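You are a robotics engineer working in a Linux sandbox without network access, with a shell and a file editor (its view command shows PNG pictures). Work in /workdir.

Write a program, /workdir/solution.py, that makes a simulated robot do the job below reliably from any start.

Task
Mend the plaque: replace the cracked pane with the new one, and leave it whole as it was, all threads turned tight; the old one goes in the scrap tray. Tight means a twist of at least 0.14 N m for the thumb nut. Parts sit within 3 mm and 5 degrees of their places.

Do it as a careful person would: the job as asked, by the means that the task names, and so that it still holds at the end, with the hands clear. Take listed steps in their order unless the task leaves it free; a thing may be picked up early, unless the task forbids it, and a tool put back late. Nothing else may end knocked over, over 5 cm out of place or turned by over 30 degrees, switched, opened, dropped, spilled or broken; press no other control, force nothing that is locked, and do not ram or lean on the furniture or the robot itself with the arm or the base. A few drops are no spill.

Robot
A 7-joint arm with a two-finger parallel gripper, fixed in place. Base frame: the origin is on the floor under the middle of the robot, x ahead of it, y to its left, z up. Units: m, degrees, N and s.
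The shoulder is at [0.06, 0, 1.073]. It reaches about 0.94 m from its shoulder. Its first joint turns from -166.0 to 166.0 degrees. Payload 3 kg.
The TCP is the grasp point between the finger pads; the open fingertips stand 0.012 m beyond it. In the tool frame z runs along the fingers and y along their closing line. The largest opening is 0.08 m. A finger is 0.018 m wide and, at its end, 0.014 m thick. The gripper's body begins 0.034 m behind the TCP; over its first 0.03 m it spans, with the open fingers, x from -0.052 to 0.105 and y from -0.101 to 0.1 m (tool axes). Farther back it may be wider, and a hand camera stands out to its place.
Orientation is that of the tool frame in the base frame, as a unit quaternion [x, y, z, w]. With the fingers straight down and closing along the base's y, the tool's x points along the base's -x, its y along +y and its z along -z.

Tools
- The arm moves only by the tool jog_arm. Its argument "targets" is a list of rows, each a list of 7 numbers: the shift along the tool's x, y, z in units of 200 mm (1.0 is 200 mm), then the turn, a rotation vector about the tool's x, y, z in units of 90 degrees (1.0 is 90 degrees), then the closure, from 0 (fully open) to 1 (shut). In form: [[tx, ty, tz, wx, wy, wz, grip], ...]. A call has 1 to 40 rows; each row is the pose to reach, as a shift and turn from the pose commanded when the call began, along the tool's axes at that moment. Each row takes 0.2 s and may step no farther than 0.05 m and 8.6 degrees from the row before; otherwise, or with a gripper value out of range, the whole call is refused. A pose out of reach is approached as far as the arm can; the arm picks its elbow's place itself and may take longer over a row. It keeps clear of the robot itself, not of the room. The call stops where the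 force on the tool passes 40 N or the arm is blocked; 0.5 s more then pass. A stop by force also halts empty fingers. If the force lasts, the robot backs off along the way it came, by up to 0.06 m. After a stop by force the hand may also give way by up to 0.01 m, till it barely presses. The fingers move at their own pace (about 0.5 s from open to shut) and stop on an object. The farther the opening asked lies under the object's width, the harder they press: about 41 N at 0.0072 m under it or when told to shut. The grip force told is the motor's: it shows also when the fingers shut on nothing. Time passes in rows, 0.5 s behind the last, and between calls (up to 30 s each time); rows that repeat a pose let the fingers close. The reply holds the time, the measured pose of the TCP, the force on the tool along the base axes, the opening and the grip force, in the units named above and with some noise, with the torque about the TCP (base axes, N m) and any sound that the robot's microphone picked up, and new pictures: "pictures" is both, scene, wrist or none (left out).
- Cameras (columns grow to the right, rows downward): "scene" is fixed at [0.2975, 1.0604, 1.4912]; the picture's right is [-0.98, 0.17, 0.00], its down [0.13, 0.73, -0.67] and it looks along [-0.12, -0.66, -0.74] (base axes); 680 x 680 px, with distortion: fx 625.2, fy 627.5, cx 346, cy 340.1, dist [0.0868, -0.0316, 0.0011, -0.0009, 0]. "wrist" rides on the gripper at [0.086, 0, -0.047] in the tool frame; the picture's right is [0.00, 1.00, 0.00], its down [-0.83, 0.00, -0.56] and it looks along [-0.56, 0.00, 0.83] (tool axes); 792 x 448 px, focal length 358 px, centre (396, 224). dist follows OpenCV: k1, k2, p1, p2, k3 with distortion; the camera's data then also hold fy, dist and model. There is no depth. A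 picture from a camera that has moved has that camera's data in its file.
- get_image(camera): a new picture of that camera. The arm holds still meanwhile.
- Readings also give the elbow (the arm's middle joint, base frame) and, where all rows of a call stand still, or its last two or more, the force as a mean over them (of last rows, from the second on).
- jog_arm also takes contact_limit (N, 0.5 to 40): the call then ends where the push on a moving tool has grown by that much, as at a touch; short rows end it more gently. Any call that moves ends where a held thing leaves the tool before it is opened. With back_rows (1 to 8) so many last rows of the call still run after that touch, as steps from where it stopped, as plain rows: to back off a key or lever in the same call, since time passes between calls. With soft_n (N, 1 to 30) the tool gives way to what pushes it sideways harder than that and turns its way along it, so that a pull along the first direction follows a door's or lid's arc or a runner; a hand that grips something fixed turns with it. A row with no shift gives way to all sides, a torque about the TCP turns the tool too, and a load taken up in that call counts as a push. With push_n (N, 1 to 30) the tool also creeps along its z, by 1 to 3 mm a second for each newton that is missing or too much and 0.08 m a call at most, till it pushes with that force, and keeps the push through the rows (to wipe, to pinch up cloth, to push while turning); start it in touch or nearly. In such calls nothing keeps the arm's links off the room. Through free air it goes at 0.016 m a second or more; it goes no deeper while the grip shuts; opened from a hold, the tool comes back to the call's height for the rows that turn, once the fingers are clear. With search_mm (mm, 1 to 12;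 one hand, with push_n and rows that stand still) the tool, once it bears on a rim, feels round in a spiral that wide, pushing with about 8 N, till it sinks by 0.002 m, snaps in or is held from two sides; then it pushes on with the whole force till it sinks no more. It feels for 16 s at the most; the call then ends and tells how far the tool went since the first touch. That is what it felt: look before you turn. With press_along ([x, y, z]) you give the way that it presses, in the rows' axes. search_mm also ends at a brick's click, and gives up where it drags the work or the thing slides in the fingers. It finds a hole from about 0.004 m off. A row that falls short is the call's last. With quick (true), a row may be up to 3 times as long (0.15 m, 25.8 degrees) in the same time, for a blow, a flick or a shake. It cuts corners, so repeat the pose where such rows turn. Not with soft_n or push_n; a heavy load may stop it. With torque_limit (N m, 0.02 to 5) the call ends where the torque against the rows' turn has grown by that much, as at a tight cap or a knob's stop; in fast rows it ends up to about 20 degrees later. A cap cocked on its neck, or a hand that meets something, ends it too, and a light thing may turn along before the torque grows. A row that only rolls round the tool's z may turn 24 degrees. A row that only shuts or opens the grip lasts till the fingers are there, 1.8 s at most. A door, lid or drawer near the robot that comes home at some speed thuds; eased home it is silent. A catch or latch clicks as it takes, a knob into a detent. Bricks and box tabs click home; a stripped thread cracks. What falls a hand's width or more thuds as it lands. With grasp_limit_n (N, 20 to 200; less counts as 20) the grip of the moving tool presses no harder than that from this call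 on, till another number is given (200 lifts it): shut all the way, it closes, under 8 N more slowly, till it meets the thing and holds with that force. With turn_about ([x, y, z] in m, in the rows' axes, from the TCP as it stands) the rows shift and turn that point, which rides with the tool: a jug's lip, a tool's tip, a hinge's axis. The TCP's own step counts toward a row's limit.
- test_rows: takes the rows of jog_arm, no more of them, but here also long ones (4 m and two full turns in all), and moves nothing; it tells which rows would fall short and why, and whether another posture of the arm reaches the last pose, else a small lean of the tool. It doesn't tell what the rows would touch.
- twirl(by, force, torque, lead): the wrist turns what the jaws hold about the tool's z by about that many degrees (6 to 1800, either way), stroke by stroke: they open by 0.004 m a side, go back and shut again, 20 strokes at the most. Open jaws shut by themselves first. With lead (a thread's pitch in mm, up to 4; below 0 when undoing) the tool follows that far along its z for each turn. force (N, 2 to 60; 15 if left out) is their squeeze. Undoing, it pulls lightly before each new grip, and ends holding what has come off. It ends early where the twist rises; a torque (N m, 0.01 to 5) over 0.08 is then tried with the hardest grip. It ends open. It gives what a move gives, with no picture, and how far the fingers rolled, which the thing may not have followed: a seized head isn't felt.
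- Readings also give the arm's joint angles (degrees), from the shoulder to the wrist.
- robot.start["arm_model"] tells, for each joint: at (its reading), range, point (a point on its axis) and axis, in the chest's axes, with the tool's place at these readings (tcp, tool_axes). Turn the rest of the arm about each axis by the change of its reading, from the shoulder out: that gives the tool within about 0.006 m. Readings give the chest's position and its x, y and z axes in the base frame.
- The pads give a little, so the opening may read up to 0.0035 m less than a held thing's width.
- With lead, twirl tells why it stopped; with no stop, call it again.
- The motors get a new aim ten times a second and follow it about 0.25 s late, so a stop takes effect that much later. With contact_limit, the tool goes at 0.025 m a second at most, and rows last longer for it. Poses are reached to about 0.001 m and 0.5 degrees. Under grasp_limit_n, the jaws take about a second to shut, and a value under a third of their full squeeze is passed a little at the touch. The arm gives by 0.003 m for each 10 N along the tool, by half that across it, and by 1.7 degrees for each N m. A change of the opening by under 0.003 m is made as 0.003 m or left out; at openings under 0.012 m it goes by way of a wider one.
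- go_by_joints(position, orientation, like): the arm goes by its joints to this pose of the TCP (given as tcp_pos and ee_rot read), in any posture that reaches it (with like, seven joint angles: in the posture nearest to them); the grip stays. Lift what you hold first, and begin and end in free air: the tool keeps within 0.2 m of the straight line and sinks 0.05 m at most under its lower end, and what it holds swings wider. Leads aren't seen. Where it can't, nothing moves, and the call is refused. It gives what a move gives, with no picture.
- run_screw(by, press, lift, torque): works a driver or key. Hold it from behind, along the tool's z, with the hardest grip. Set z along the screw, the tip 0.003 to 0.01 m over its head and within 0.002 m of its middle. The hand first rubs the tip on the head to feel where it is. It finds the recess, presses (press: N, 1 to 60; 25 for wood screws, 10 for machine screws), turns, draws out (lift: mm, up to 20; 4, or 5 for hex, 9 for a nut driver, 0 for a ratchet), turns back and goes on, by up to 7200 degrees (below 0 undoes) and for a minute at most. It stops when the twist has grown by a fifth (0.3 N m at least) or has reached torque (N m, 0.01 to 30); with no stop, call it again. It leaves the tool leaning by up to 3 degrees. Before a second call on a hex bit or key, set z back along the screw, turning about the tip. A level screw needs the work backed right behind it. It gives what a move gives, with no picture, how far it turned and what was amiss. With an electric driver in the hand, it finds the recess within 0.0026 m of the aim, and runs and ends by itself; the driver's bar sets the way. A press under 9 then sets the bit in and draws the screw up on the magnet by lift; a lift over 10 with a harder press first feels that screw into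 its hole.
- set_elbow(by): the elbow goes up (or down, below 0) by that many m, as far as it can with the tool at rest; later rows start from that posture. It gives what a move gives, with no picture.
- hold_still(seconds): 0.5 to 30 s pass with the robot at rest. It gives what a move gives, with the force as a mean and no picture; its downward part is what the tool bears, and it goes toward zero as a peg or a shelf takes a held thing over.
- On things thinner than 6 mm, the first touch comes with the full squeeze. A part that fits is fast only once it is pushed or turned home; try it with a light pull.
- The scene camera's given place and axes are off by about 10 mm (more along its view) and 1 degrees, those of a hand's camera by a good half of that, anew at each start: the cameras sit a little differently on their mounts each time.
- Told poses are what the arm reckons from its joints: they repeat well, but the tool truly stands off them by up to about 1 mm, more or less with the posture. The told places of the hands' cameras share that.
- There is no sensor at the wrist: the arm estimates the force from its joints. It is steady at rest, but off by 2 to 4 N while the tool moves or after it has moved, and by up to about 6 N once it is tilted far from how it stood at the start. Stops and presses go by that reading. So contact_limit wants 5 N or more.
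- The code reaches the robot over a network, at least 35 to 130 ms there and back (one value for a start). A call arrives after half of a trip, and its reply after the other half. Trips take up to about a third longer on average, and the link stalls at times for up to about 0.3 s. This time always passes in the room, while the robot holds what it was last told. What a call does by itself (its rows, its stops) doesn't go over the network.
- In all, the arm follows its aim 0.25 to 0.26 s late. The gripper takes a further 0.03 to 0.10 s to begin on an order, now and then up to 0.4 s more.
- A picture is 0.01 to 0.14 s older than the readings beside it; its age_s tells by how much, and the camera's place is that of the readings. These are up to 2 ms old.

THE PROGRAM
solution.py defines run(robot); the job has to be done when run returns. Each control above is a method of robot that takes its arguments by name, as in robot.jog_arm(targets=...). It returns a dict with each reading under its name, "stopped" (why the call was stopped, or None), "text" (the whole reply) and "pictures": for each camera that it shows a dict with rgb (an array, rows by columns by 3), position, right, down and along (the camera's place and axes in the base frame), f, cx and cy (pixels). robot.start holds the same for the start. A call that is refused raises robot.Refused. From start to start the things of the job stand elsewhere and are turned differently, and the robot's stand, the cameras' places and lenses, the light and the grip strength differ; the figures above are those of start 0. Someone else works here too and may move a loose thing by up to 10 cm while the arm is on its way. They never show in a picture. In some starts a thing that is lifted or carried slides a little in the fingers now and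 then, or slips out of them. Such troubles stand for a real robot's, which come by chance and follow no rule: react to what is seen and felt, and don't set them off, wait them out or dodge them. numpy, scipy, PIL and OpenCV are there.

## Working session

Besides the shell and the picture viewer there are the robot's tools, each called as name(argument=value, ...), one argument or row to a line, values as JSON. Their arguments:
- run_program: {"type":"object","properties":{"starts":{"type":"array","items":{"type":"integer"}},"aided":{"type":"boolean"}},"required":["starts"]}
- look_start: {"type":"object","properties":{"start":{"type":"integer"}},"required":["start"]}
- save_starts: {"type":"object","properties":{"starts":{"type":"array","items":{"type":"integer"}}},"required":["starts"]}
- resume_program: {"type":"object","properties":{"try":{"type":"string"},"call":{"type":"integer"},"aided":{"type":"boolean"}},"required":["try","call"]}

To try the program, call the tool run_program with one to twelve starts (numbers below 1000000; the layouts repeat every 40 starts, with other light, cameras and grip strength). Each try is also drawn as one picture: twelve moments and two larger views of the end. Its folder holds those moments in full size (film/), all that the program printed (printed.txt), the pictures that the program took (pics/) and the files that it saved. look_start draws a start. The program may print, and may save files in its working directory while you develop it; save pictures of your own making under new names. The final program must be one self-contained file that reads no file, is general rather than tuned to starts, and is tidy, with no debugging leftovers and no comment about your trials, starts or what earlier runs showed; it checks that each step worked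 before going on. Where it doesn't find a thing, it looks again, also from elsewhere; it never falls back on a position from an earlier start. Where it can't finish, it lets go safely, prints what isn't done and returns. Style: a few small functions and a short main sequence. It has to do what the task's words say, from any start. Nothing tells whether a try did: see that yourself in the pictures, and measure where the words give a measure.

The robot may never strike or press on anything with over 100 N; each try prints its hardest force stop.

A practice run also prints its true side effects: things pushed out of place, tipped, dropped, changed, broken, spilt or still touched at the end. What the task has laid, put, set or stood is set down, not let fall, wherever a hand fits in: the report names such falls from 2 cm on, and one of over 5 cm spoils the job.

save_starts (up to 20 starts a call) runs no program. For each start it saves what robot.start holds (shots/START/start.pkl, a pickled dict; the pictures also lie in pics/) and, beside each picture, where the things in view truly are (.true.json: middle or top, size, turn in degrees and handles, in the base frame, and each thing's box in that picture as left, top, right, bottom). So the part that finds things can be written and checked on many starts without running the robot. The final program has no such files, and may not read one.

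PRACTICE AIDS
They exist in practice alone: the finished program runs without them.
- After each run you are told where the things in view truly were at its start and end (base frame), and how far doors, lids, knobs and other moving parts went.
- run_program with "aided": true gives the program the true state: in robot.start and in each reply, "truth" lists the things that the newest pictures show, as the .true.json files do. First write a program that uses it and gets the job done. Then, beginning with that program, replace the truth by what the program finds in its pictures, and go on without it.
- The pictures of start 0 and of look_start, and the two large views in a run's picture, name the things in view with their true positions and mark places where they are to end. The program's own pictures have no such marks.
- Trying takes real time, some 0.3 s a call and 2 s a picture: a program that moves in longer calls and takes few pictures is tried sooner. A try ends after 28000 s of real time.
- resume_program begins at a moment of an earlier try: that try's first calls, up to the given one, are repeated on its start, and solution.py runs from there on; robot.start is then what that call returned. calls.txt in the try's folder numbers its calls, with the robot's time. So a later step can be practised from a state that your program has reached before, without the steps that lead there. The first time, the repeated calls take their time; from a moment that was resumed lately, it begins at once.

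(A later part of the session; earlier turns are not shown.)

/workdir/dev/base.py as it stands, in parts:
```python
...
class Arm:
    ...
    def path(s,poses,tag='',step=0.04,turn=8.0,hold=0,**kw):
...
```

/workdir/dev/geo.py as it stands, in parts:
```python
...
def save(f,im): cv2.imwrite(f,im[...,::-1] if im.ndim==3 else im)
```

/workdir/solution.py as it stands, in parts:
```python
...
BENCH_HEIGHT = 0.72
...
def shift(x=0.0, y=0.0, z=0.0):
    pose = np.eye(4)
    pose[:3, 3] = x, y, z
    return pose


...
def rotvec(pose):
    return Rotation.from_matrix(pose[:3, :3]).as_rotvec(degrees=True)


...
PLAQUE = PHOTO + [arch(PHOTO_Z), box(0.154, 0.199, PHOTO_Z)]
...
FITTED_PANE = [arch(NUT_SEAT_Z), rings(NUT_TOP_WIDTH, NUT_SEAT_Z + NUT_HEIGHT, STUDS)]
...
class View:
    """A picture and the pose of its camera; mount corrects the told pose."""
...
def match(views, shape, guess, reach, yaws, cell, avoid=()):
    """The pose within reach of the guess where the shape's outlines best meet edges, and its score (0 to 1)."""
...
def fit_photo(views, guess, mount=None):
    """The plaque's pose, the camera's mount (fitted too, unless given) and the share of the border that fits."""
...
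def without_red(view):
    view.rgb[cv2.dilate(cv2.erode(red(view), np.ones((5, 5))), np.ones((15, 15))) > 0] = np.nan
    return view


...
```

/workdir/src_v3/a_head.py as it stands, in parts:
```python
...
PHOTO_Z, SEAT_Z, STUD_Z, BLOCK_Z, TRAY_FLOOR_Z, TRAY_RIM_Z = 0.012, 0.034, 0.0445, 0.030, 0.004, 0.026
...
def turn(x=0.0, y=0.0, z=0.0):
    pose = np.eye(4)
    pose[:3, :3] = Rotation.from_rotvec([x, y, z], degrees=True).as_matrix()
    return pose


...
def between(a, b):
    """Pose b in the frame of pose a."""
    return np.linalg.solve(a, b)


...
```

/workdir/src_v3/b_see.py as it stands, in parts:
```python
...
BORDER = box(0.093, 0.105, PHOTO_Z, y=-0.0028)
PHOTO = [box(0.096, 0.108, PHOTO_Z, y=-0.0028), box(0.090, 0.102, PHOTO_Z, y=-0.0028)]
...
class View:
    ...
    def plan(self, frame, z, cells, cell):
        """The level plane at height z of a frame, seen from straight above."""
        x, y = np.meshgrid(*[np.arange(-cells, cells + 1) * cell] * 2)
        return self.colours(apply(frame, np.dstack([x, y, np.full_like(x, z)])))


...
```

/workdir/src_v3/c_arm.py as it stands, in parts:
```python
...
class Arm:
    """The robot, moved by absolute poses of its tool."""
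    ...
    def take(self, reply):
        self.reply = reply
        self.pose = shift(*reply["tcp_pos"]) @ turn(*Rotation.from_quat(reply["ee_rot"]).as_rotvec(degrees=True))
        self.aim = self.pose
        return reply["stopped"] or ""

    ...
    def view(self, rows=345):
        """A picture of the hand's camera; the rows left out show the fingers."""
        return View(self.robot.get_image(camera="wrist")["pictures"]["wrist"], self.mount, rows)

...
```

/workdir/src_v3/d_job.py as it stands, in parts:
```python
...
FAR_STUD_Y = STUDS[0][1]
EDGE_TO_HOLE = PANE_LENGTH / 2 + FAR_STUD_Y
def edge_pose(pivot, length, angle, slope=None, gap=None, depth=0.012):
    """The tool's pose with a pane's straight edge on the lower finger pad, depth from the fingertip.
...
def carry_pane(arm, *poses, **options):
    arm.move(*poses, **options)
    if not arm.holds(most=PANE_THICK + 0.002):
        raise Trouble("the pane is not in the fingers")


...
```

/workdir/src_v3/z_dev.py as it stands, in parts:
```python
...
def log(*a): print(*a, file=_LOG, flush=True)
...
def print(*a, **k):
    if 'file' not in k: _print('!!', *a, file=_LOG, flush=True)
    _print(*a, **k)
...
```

```bash
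cd /workdir && for s in 1043 1050; do echo == $s; head -40 runs/032_start$s/calls.txt | cut -c1-220; ls runs/032_start$s/pics | head -20; done; echo == 1046; sed -n 150,185p runs/032_start1046/calls.txt | cut -c1-200
```

```text
== 1043
1 0.1 s get_image
2 5.7 s go_by_joints
3 5.7 s get_image
4 7.5 s hold_still
5 8.9 s jog_arm
6 10.4 s jog_arm
7 11.2 s jog_arm
8 11.2 s get_image
9 14.9 s go_by_joints
10 14.9 s get_image
11 16.9 s hold_still
12 17.8 s jog_arm
13 19.4 s jog_arm
14 20.1 s jog_arm
15 20.1 s get_image
16 23.9 s go_by_joints
17 23.9 s get_image
18 25.9 s hold_still
19 26.8 s jog_arm
20 28.4 s jog_arm
21 29.1 s jog_arm
22 29.1 s get_image
23 32.5 s go_by_joints
24 32.6 s get_image
25 34.4 s hold_still
26 35.3 s jog_arm
27 36.8 s jog_arm
28 37.6 s jog_arm
29 37.6 s get_image
30 41.0 s go_by_joints
31 41.0 s get_image
32 42.9 s hold_still
33 43.8 s jog_arm
34 45.4 s jog_arm
35 46.1 s jog_arm
000_scene.json
000_scene.png
000_wrist.json
000_wrist.png
001_scene.json
001_scene.png
004_wrist.json
004_wrist.png
010_scene.json
010_scene.png
012_wrist.json
012_wrist.png
018_scene.json
018_scene.png
020_wrist.json
020_wrist.png
026_scene.json
026_scene.png
028_wrist.json
028_wrist.png
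== 1050
1 0.1 s get_image
2 5.6 s go_by_joints
3 5.6 s get_image
4 9.3 s go_by_joints
5 9.3 s get_image
6 12.4 s go_by_joints
7 12.5 s get_image
8 13.7 s go_by_joints
9 13.7 s get_image
10 16.5 s go_by_joints
11 16.6 s get_image
12 19.4 s go_by_joints
13 19.4 s get_image
14 24.8 s go_by_joints
15 24.9 s get_image
16 28.1 s go_by_joints
17 28.2 s get_image
18 30.7 s go_by_joints
19 30.7 s get_image
20 35.2 s go_by_joints
21 35.2 s get_image
22 38.0 s go_by_joints
23 38.1 s get_image
24 40.6 s go_by_joints
25 40.7 s get_image
26 43.5 s go_by_joints
27 43.6 s get_image
28 46.4 s go_by_joints
29 46.5 s get_image
30 51.9 s go_by_joints
31 51.9 s get_image
32 57.5 s go_by_joints
33 57.5 s get_image
34 59.7 s hold_still
35 60.8 s jog_arm
36 62.6 s jog_arm
37 63.3 s jog_arm
38 63.4 s get_image
39 68.3 s go_by_joints
40 68.4 s get_image
000_scene.json
000_scene.png
000_wrist.json
000_wrist.png
001_scene.json
001_scene.png
004_wrist.json
004_wrist.png
006_wrist.json
006_wrist.png
009_wrist.json
009_wrist.png
011_wrist.json
011_wrist.png
013_wrist.json
013_wrist.png
016_wrist.json
016_wrist.png
019_wrist.json
019_wrist.png
== 1046
150 484.5 s get_image
151 488.1 s go_by_joints
152 489.1 s jog_arm
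153 490.8 s jog_arm
154 492.2 s jog_arm
155 493.0 s jog_arm
156 494.3 s jog_arm
157 497.1 s jog_arm
158 498.4 s jog_arm
159 500.9 s jog_arm
160 502.0 s hold_still
161 503.3 s jog_arm
162 505.1 s jog_arm
163 506.4 s jog_arm
164 509.9 s go_by_joints
165 510.1 s get_image
166 515.1 s go_by_joints
167 515.2 s get_image
168 516.2 s go_by_joints
169 516.3 s get_image
170 521.4 s go_by_joints
171 521.5 s get_image
172 526.3 s go_by_joints
173 526.4 s get_image
174 531.5 s go_by_joints
175 531.6 s get_image
176 533.2 s go_by_joints
177 533.4 s get_image
178 538.4 s go_by_joints
179 538.6 s get_image
180 540.6 s hold_still
181 541.6 s jog_arm
182 543.3 s jog_arm
183 544.1 s jog_arm
184 545.8 s go_by_joints
185 546.0 s get_image
```

View /workdir/runs/032_start1043/film.png

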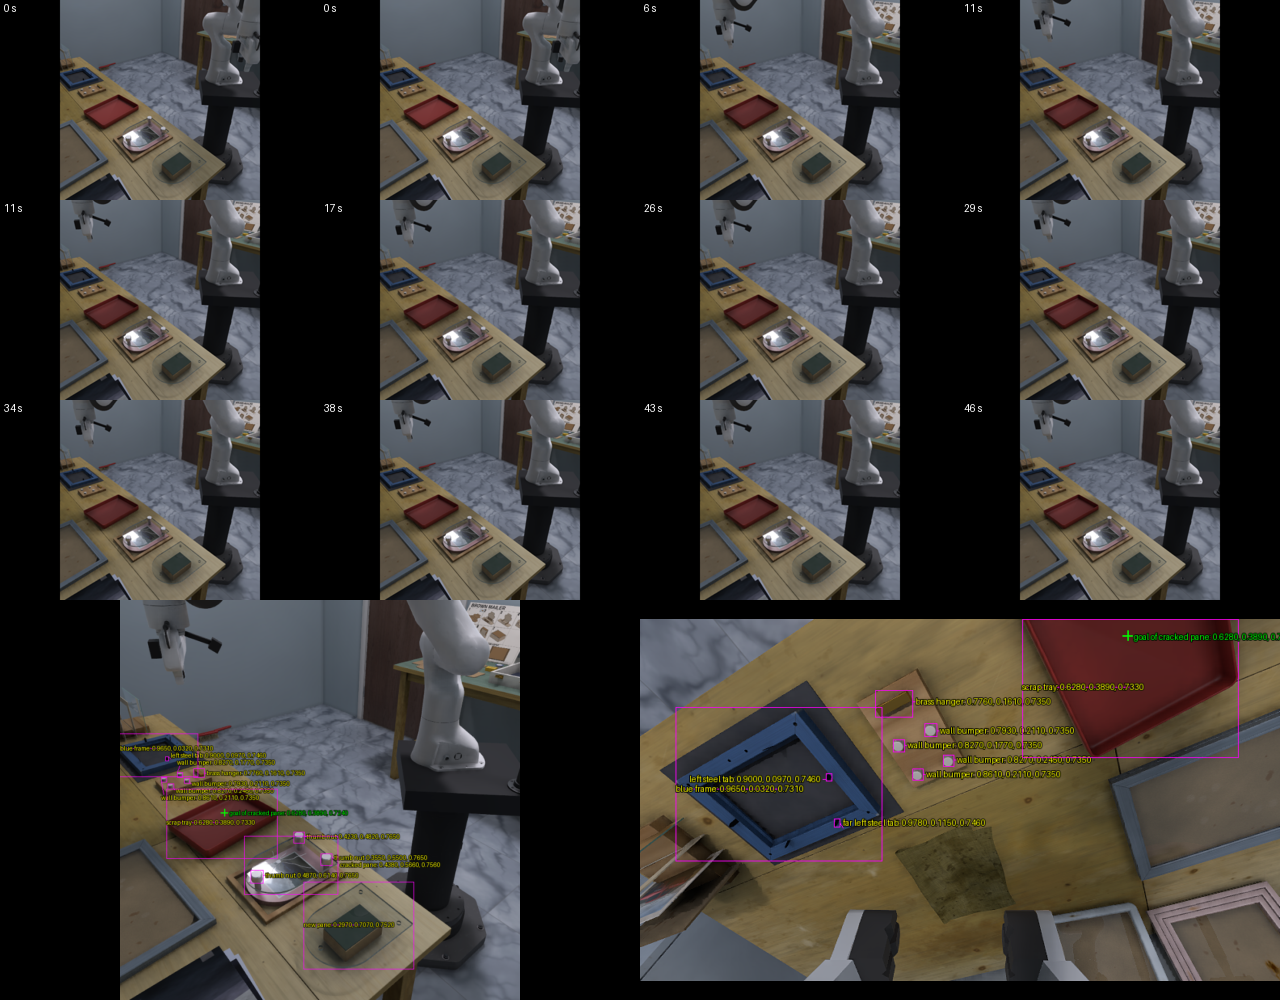

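View /workdir/runs/032_start1050/film.png

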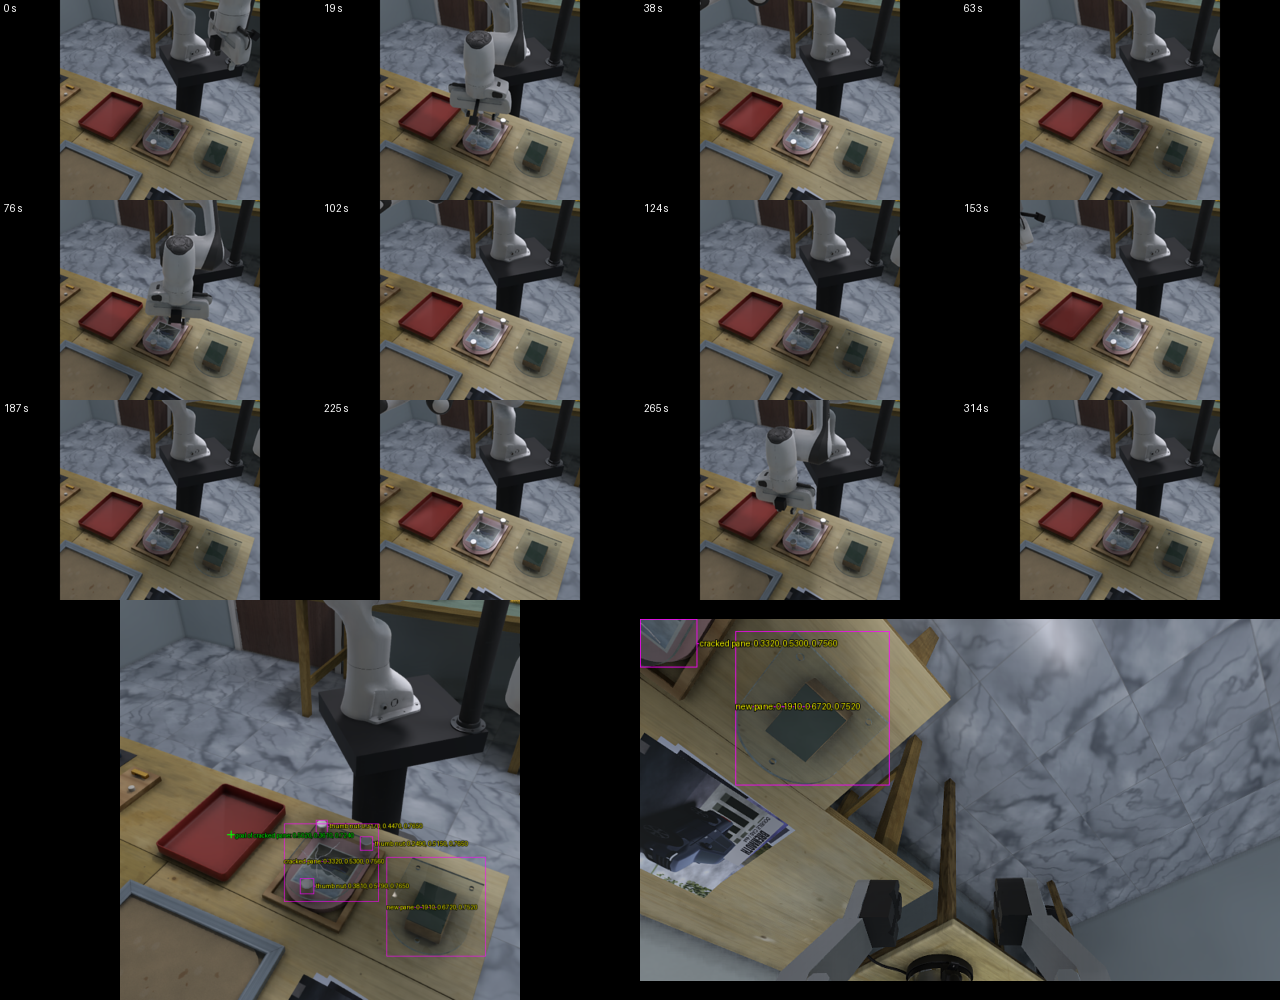

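View /workdir/runs/032_start1046/film.png

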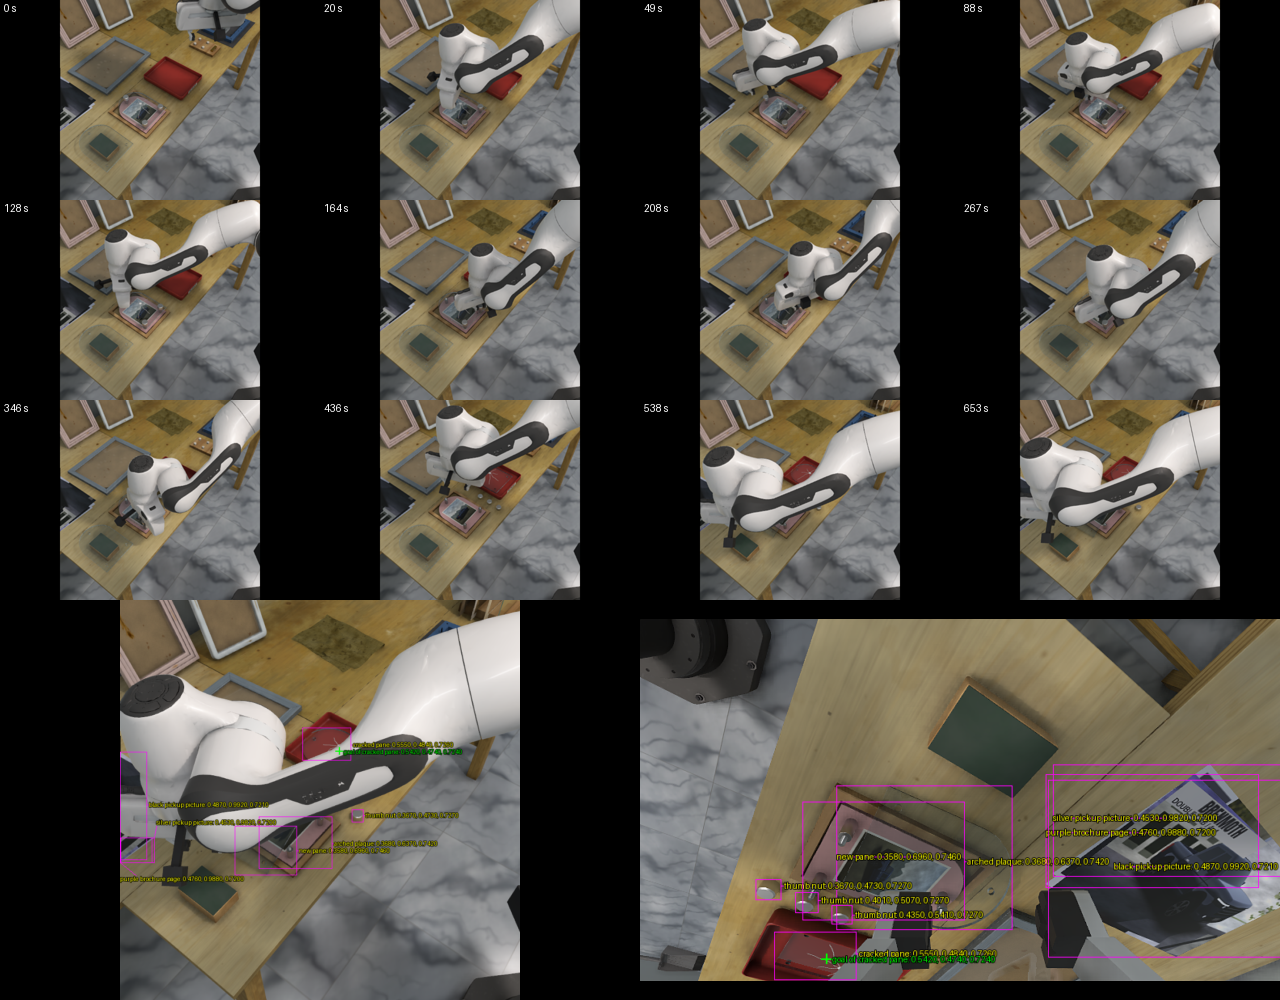

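```bash
cd /workdir && ls dev | tr '\n' ' ' && cat runs/032_start1050/pics/006_wrist.json && cat > dev/fp.py <<'EOF'
import sys, json, glob, pickle
sys.path.insert(0,'/workdir')
from solution import *
from PIL import Image
def load(p):
    d=json.load(open(p[:-4]+'.json')); d['rgb']=np.array(Image.open(p).convert('RGB')); return d
def main(run):
    ps=sorted(glob.glob(run+'/pics/*_wrist.png'))[1:7]
    sc=sorted(glob.glob(run+'/pics/*_scene.png'))[1]
    foot=shift(0.06,0,BENCH_HEIGHT)
    place,s=match([without_red(View(load(sc)))],PLAQUE,foot,0.85,range(0,360,5),0.0025)
    out=f'{run} scene {place[:2,3].round(3)} {rotvec(place)[2]:.0f} {s:.2f}'
    views=[without_red(View(load(ps[0]),rows=345))]
    guess,_=match(views,PLAQUE,place,0.3,range(0,360,4),0.002)
    guess,s=match(views,PLAQUE,guess,0.01,range(-3,4),0.001)
    out+=f' | far {guess[:2,3].round(3)} {rotvec(guess)[2]:.0f} {s:.2f}'
    try:
        views=[View(load(p),rows=345) for p in ps[1:6]]
        plaque,mount,share=fit_photo(views,guess)
        p2,s=match(views,FITTED_PANE,plaque,0.008,(0,180),0.001)
        out+=f' | share {share:.2f} mount {(mount[:3,3]*1e3).round(1)} {rotvec(mount).round(2)} fitted {s:.2f} {rotvec(p2)[2]:.0f}'
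    except Trouble as t: out+=str(t)
    print(out)
if __name__=='__main__':
    for r in sys.argv[1:]: main(r)
EOF
python dev/fp.py runs/032_start1050 runs/032_start1043 runs/032_start1042
```

```text
base.py crop.py e1.py e2.py e3.py e4.py e5.py e6.py e7.py e8.py fk4.py geo.py kin.py m.py mount20.py nl.sh reach.py s1.py s2.py s3.py t.py tc.py tcal.py tcal2.py tcal3.py te.py tn.py to.py to2.py to3.py tp.py tri.py tt.py tw.py {"position": [0.2644, 0.5673, 0.886], "right": [0.4647, 0.8855, -0.0021], "down": [0.7321, -0.3828, 0.5634], "along": [0.4981, -0.2633, -0.8262], "f": 357.5, "cx": 396.0, "cy": 224.0, "age_s": 0.044}runs/032_start1050 scene [0.335 0.515] -45 0.61 | far [0.339 0.528] -45 0.60 | share 0.47 mount [24.7 -3.  -6.1] [-0.73 -5.79 -1.68] fitted 0.28 -45
runs/032_start1043 scene [0.805 0.252] -45 0.55 | far [0.952 0.038] -135 0.47 | share 0.61 mount [-6137.   -261.7  -133.9] [ -1.97  46.56 -70.38] fitted 0.60 -50
runs/032_start1042 scene [0.44 0.58] -45 0.69 | far [0.448 0.566] -45 0.75 | share 0.95 mount [ 7.9 -5.9 -2.3] [-0.01  0.14 -0.12] fitted 0.57 -45
```

```bash
cd /workdir && cat mont.py | head -20; python - <<'EOF'
from PIL import Image
import glob
ps=sorted(glob.glob('/workdir/runs/032_start1050/pics/*_wrist.png'))[1:7]
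im=Image.new('RGB',(792*2,448*3))
for i,p in enumerate(ps): im.paste(Image.open(p),((i%2)*792,(i//2)*448))
im.save('/workdir/pics/m1050.png')
EOF
```

```text
import sys
from PIL import Image
out=sys.argv[1]; cols=int(sys.argv[2]); fs=sys.argv[3:]
ims=[Image.open(f) for f in fs]
w=max(i.width for i in ims); h=max(i.height for i in ims)
M=Image.new('RGB',(cols*w,-(-len(ims)//cols)*h))
for k,i in enumerate(ims): M.paste(i,((k%cols)*w,(k//cols)*h))
M.save(out,quality=92)
```

View /workdir/pics/m1050.png

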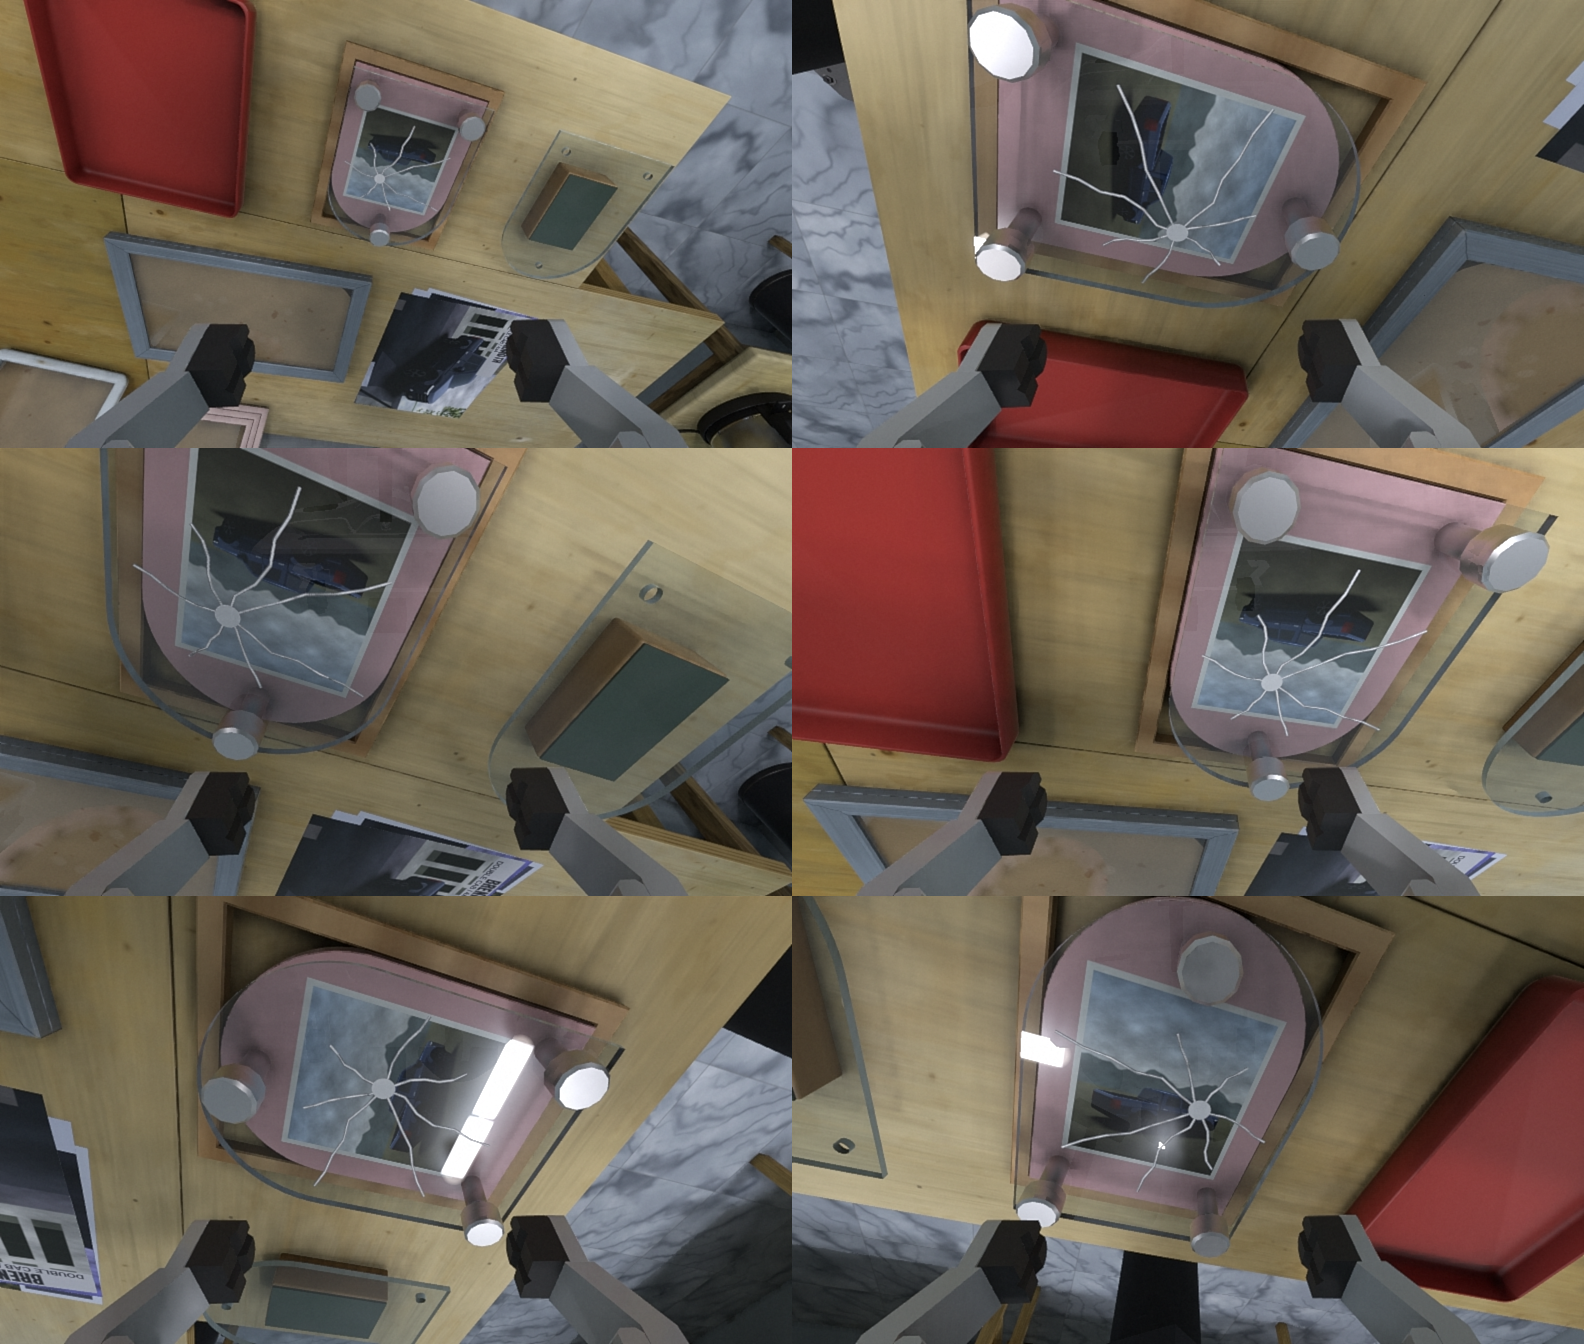

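```bash
cd /workdir && cat > dev/fp2.py <<'EOF'
import sys
sys.path.insert(0,'/workdir/dev')
from fp import *
run='runs/032_start1050'
ps=sorted(glob.glob(run+'/pics/*_wrist.png'))[1:7]
true=shift(0.3323,0.5303,0.72)@turn(z=-45)
views=[View(load(p),rows=345) for p in ps[1:6]]
guess=shift(0.339,0.528,0.72)@turn(z=-45)
for v in views:
    f,s=match([v], PHOTO, guess, 0.025, range(-4, 5, 2), 0.001)
    f2,s2=match([v], PLAQUE, guess, 0.025, range(-4, 5, 2), 0.001)
    print((between(true,f)[:2,3]*1e3).round(1), rotvec(between(true,f))[2].round(1), round(s,2), '|', (between(true,f2)[:2,3]*1e3).round(1), rotvec(between(true,f2))[2].round(1), round(s2,2))
ims=[np.nan_to_num(v.plan(true,PHOTO_Z,220,0.0005)).astype(np.uint8) for v in views]
for im in ims:
    for p in BORDER[0]: cv2.circle(im,(int(round(p.real/0.0005+220)),int(round(p.imag/0.0005+220))),0,(255,0,0))
Image.fromarray(np.vstack([np.hstack(ims[:3]),np.hstack(ims[3:]+[ims[0]*0])])).save('pics/m1050b.png')
EOF
python dev/fp2.py
```

```text
[ 1.4 -1.9] 0.0 0.43 | [ 4.4 -8.9] 0.0 0.41
[-11.6   7.1] 0.0 0.37 | [ 6.4 -1.9] 2.0 0.32
[7.4 4.1] 0.0 0.44 | [7.4 7.1] 0.0 0.41
[3.4 3.1] 0.0 0.6 | [-3.6  3.1] 0.0 0.51
[-9.6  4.1] 0.0 0.34 | [-9.6 -4.9] 0.0 0.33
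```

View /workdir/pics/m1050b.png

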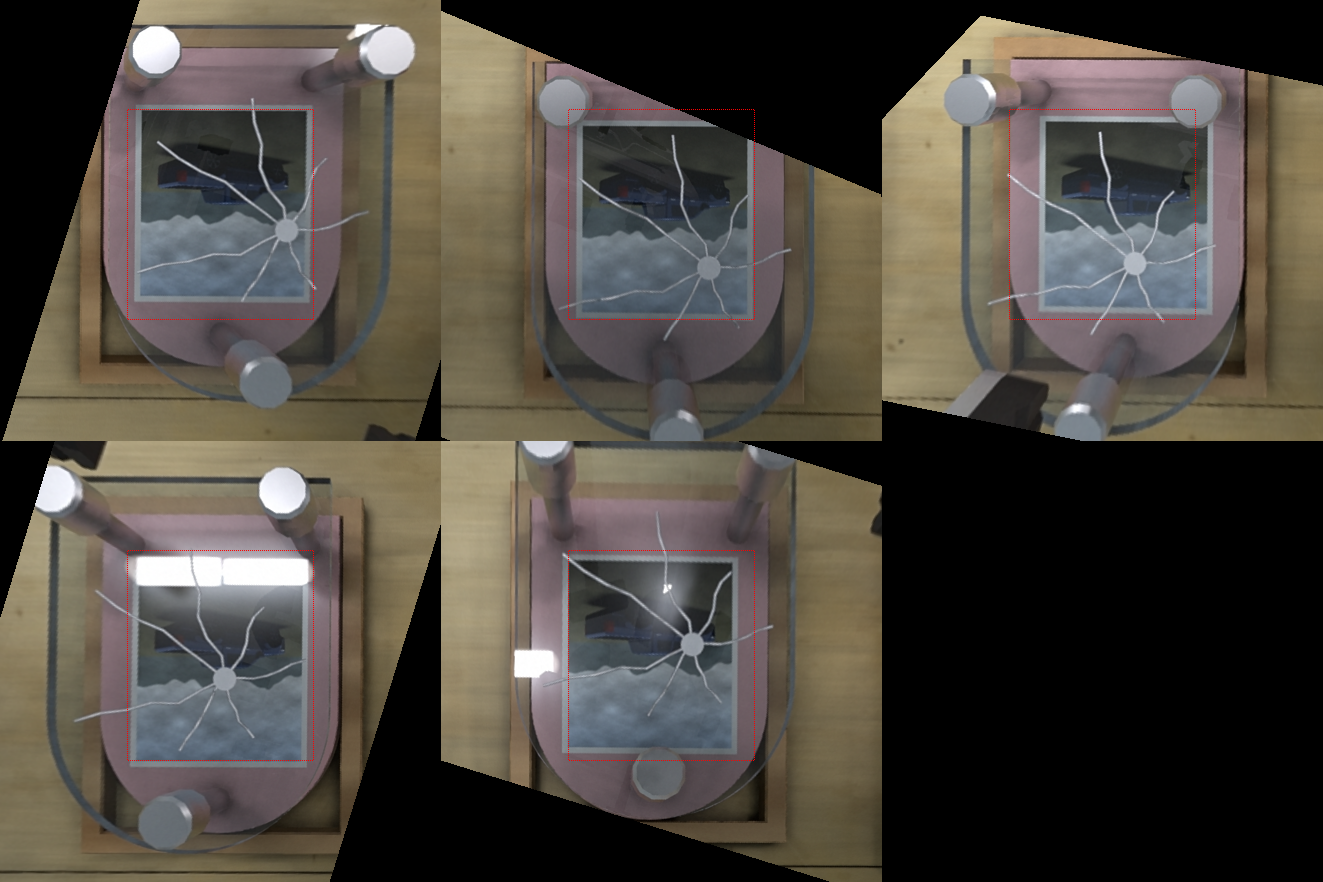

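```bash
cd /workdir && cat src/z_dev.py mk.sh && cat dev/e8.py | head -40; ls shots | tr '\n' ' '; ls runs | sed 's/_.*//' | uniq -c | tr '\n' ' '; grep -l "left the" runs/0{1,2,3}*/printed.txt | tr '\n' ' '
```

```text
# ---- development wrapper
import pickle, time, traceback, sys
np.set_printoptions(precision=4, suppress=True, linewidth=200)
_LOG = open('log.txt', 'w')
def log(*a): print(*a, file=_LOG, flush=True)
_SKIP = ('t:', 'tcp_pos', 'ee_rot', 'contact_force', 'ft_torque', 'finger_gap', 'grasp_force', 'joint angles', 'elbow', 'chest', 'joints allow', 'mean force')
_SHORT = {'thumb nut': 'N', 'cracked pane': 'OLD', 'new pane': 'NEW', 'arched plaque': 'PL', 'scrap tray': 'TR'}
class _Spy:
    def __init__(s, robot):
        s.r = robot; s.start = robot.start; s.Refused = robot.Refused; s.n = 0; s.F = np.eye(4); s.seen = {}; s.last = robot.start
        for t in robot.start.get('truth') or []:
            if t['name'] in ('cracked pane', 'arched plaque') and (robot.start['t'] < 1 or t['name'] == 'arched plaque'):
                B = turn(z=round(t['yaw'] / 45) * 45); c = (B[:3, :3].T @ t['centre']).round(2); s.F = B @ shift(c[0], c[1], .72)
        s.aided = bool(robot.start.get('truth'))
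    def __getattr__(s, name):
        def call(**kw):
            s.n += 1
            f = sys._getframe(1); names = []
            while f and f.f_code.co_name != 'run': names.append(f.f_code.co_name); f = f.f_back
            who = '<'.join(n for n in names if n not in ('follow', 'move', '<listcomp>', 'outer', 'attempt'))[:44]
            try: r = getattr(s.r, name)(**kw)
            except s.Refused as e:
                log(s.n, who, 'REFUSED', e); raise
            if name == 'get_image':
                d = dict(r['pictures'][kw['camera']]); d['truth'] = r.get('truth'); d['F'] = s.F; d['who'] = who; d['q'] = s.last['joint angles']; d['tcp'] = s.last['tcp_pos']; d['quat'] = s.last['ee_rot']
                pickle.dump(d, open(f'{s.n:03d}.pkl', 'wb')); log(s.n, who, 'PIC')
            elif 'tcp_pos' in r:
                s.last = r; B = s.F[:3, :3].T
                log(s.n, who, name[:4], f"t{r['t']:.0f}", (apply(np.linalg.inv(s.F), r['tcp_pos']) * 1e3).round(1), 'F', (B @ r['contact_force']).round(0), 'Tz', r['ft_torque'][2], 'g', round(r['finger_gap'] * 1e3, 1), round(r['grasp_force']),
                    'q', ' '.join(str(round(v)) for v in r['joint angles']), '|'.join(l for l in r['text'].split('\n') if not l.startswith(_SKIP))[:150])
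            out = []
            for t in r.get('truth') or []:
                if t['name'] in _SHORT:
                    c = apply(np.linalg.inv(s.F), t['centre']) * 1e3; yaw = (t['yaw'] - rotvec(s.F)[2] + 180) % 360 - 180
                    k = _SHORT[t['name']]; st = np.r_[c, 0 if k == 'N' else yaw, t['tilt'] / 3]
                    old = s.seen.setdefault(k, [])
                    if not any(abs(o - st).max() < .9 for o in old[-(30 if k == 'N' else 1):]):
                        old.append(st); out.append(f"{k}({c[0]:.1f},{c[1]:.1f},{c[2]:.0f} y{yaw:.0f} t{t['tilt']} h{(t['foot_top_z'][1]-t['foot_top_z'][0])*1e3:.0f})")
            if out: log('      >>', *out)
            return r
        return call
def _where(p):
    w = between(SPY.F, p); return f"({w[0,3]*1e3:.1f},{w[1,3]*1e3:.1f} y{rotvec(w)[2]:.1f})"
def _watch(owner, name, show):
    inner = owner[name] if isinstance(owner, dict) else getattr(owner, name)
    def outer(*a, **k):
        r = inner(*a, **k); log('##', name, show(r, a)); return r
    if isinstance(owner, dict): owner[name] = outer
    else: setattr(owner, name, outer)
_watch(globals(), 'locate', lambda r, a: f"z{a[1][0][2]*1e3:.0f} {_where(r[0])} {r[1]:.2f}")
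_watch(globals(), 'fit_photo', lambda r, a: f"{_where(r[0])} {r[2]:.2f}")
_watch(globals(), 'nut_over_seat', lambda r, a: r)
_watch(globals(), 'clearest_grasp', lambda r, a: (r[1][6], round(r[0][2, 3] - .72, 4)))
_watch(globals(), 'locate_nut', lambda r, a: f"{(between(SPY.F, r[0])[:3, 3] * 1e3).round(1)} axis {between(SPY.F, r[0])[:3, 2].round(2)} {r[1]:.2f}")
_ns = nut_scores
def nut_scores(*a):
    r = _ns(*a)
    if sys._getframe(1).f_code.co_name == 'pick_nut': log('## hover', r.max().round(2))
    return r
_match = match
def match(*a, **k):
    r = _match(*a, **k)
    if sys._getframe(1).f_code.co_name in ('spot_at_bench_edge', 'find_plaque'): log('## match', _where(r[0]), round(r[1], 2))
    return r
_print = print
def print(*a, **k):
    if 'file' not in k: _print('!!', *a, file=_LOG, flush=True)
    _print(*a, **k)
_run = run
def run(robot):
    global SPY
    SPY = _Spy(robot)
    try: _run(SPY)
    except Exception:
        log(traceback.format_exc()); print(traceback.format_exc()[-150:])
cd /workdir; cat src/a_head.py src/b_see.py src/c_arm.py src/d_job.py "$@" src/z_dev.py > solution.py; python3 -m py_compile solution.py; date
_carry=carry_nut; _done=set(); _rng=None
def carry_nut(arm,bench,number,*poses):
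    global _rng
    if _rng is None: _rng=np.random.default_rng(int(abs(arm.robot.start['tcp_pos'][0])*1e4))
    f=sys._getframe(1); who=f.f_code.co_name if f.f_code.co_name=='fit_nut' else f.f_back.f_code.co_name
    if who in ('fit_nut','remove_nut') and (who,number) not in _done:
        _done.add((who,number))
        if _rng.random()<.6:
            k=_rng.random(); p=arm.aim[:3,3]*k+poses[0][:3,3]*(1-k); p[2]=.72+.09
            pose,_=arm.upright(p,-90)
            _carry(arm,bench,number,pose,pose@turn(y=-_rng.uniform(5,25)))
            arm.grip(.04); raise Trouble('D')
    _carry(arm,bench,number,*poses)
0 1 10 11 12 13 14 15 16 17 18 19 2 20 21 22 23 24 25 26 27 28 29 3 30 31 32 33 34 35 36 37 38 39 4 5 6 7 8 9       1 003       1 004       1 005       2 006       2 007       1 008       1 009       1 010       1 011       1 012       1 013       1 014      12 015       3 016       2 017      12 018       1 019       1 020       4 021       1 022       1 023       1 024       1 025      12 026       1 027      12 028       4 029      12 030       8 031      12 032 runs/026_start20/printed.txt runs/028_start31/printed.txt runs/029_start21/printed.txt runs/029_start24/printed.txt runs/029_start31/printed.txt runs/030_start20/printed.txt runs/031_start8/printed.txt runs/032_start1046/printed.txt runs/032_start1048/printed.txt 
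```

```bash
cd /workdir && cat > dev/e9.py <<'EOF'
def run(robot):
    arm = Arm(robot)
    plaque = shift(0.3677, 0.6364, .72) @ turn(z=-45); robot.F = plaque
    log(robot.start['text'])
    arm.gap = 0
    arm.view(); robot.get_image(camera='scene')
    arm.take(robot.hold_still(seconds=0.5))
    with suppress(Trouble):
        carry_pane(arm, plaque @ edge_pose((FAR_STUD_Y, 0.06), EDGE_TO_HOLE, 18), step=0.025)
    log(arm.reply['text'])
    arm.view()
EOF
./mk.sh dev/e9.py
```

```text
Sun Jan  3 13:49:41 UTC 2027
```

resume_program(
  try="032_start1046",
  call=158,
  aided=true,
)

```text
start 1046: the program ran to its end; ended at 502 s after 5 calls; force stops 0; side effects: none; picture: runs/033_start1046/film.png
truly, at the start (base frame, m): new pane middle [0.226, 0.778, 0.752], turned -45.0 degrees; thumb nut middle [0.284, 0.621, 0.765], turned -45.0 degrees; thumb nut middle [0.352, 0.553, 0.765], turned -45.0 degrees; thumb nut middle [0.416, 0.685, 0.765], turned -45.0 degrees; cracked pane middle [0.368, 0.636, 0.756], turned -45.0 degrees; scrap top [0.538, 0.469, 0.724], turned -45.0 degrees; scrap tray middle [0.538, 0.469, 0.733], turned -45.0 degrees; arched plaque middle [0.368, 0.636, 0.742], turned -45.0 degrees
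truly, at the end (base frame, m): new pane middle [0.359, 0.693, 0.748], turned -44.0 degrees; thumb nut middle [0.435, 0.541, 0.727], turned -103.0 degrees; cracked pane middle [0.555, 0.484, 0.726], turned -46.0 degrees; scrap top [0.542, 0.474, 0.724], turned -45.0 degrees; arched plaque middle [0.368, 0.637, 0.742], turned -45.0 degrees; scrap tray middle [0.542, 0.474, 0.733], turned -45.0 degrees; large picture frame middle [0.675, 0.746, 0.727], turned 138.0 degrees; grey frame glass middle [0.675, 0.746, 0.727], turned 138.0 degrees; spotted backing board middle [0.675, 0.746, 0.724], turned 138.0 degrees; silver pickup picture middle [0.453, 0.982, 0.72], its own corners [[0.293, 0.975, 0.72], [0.418, 0.826, 0.72], [0.614, 0.989, 0.72], [0.488, 1.139, 0.72]], 100% lying open
```

```bash
cd /workdir && d=$(ls -d runs/033*) && cut -c1-260 $d/log.txt
```

```text
t: 498.4
tcp_pos: [0.1498, 0.7014, 0.829]
ee_rot: [0.702, -0.377, 0.324, -0.511]
contact_force: [-1.8, -0.9, 0.0]
ft_torque: [-0.6, 0.34, -0.47]
finger_gap: 0.0035
grasp_force: 39.3
joint angles: [109.4, 49.2, -18.3, 98.4, -92.7, 53.4, 52.5]
elbow: [-0.012, 0.2821, 1.2201]
joints allow a turn about the tool's z of: [60.0, -260.0]
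chest position: [-0.0, -0.0, 1.073]
chest axes: [[1.0, 0.0, 0.0], [0.0, 1.0, 0.0], [0.0, 0.0, 1.0]]
1 view PIC
      >> NEW(-201.0,-24.8,85 y0 t16 h52) N(115.0,-68.0,7 y-65 t0 h15) N(115.0,-116.0,7 y-58 t0 h15) N(115.0,-19.9,7 y-58 t0 h15) OLD(240.2,24.7,6 y-1 t0 h4) PL(-0.2,0.6,22 y0 t0 h44)
2  PIC
3  hold t500 [-200.3 -108.   109.1] F [-1. -2.  0.] Tz -0.53 g 3.5 39 q 109 49 -18 98 -93 53 52 
4 carry_pane jog_ t502 [ -0.4 -79.7 111. ] F [-1. -1.  0.] Tz -0.49 g 0.0 27 q 103 39 -28 119 -118 45 72 stopped in row 9: the held thing left the tool; the commanded pose is now the measured one
      >> NEW(-43.3,32.5,29 y-1 t23 h58) TR(238.1,8.4,13 y0 t0 h26)
t: 502.3
tcp_pos: [0.3111, 0.5803, 0.831]
ee_rot: [0.711, -0.376, 0.322, -0.5]
contact_force: [-1.5, 0.0, 0.5]
ft_torque: [-0.45, 0.39, -0.49]
finger_gap: 0.0
grasp_force: 27.2
joint angles: [103.2, 39.2, -28.1, 119.1, -117.5, 44.9, 71.6]
elbow: [0.04, 0.258, 1.272]
joints allow a turn about the tool's z of: [50.0, -250.0]
chest position: [-0.0, -0.0, 1.073]
chest axes: [[1.0, 0.0, -0.0001], [0.0, 1.0, 0.0], [0.0001, 0.0, 1.0]]
stopped in row 9: the held thing left the tool; the commanded pose is now the measured one
5 view PIC
      >> NEW(-44.8,33.9,28 y0 t24 h56)
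```

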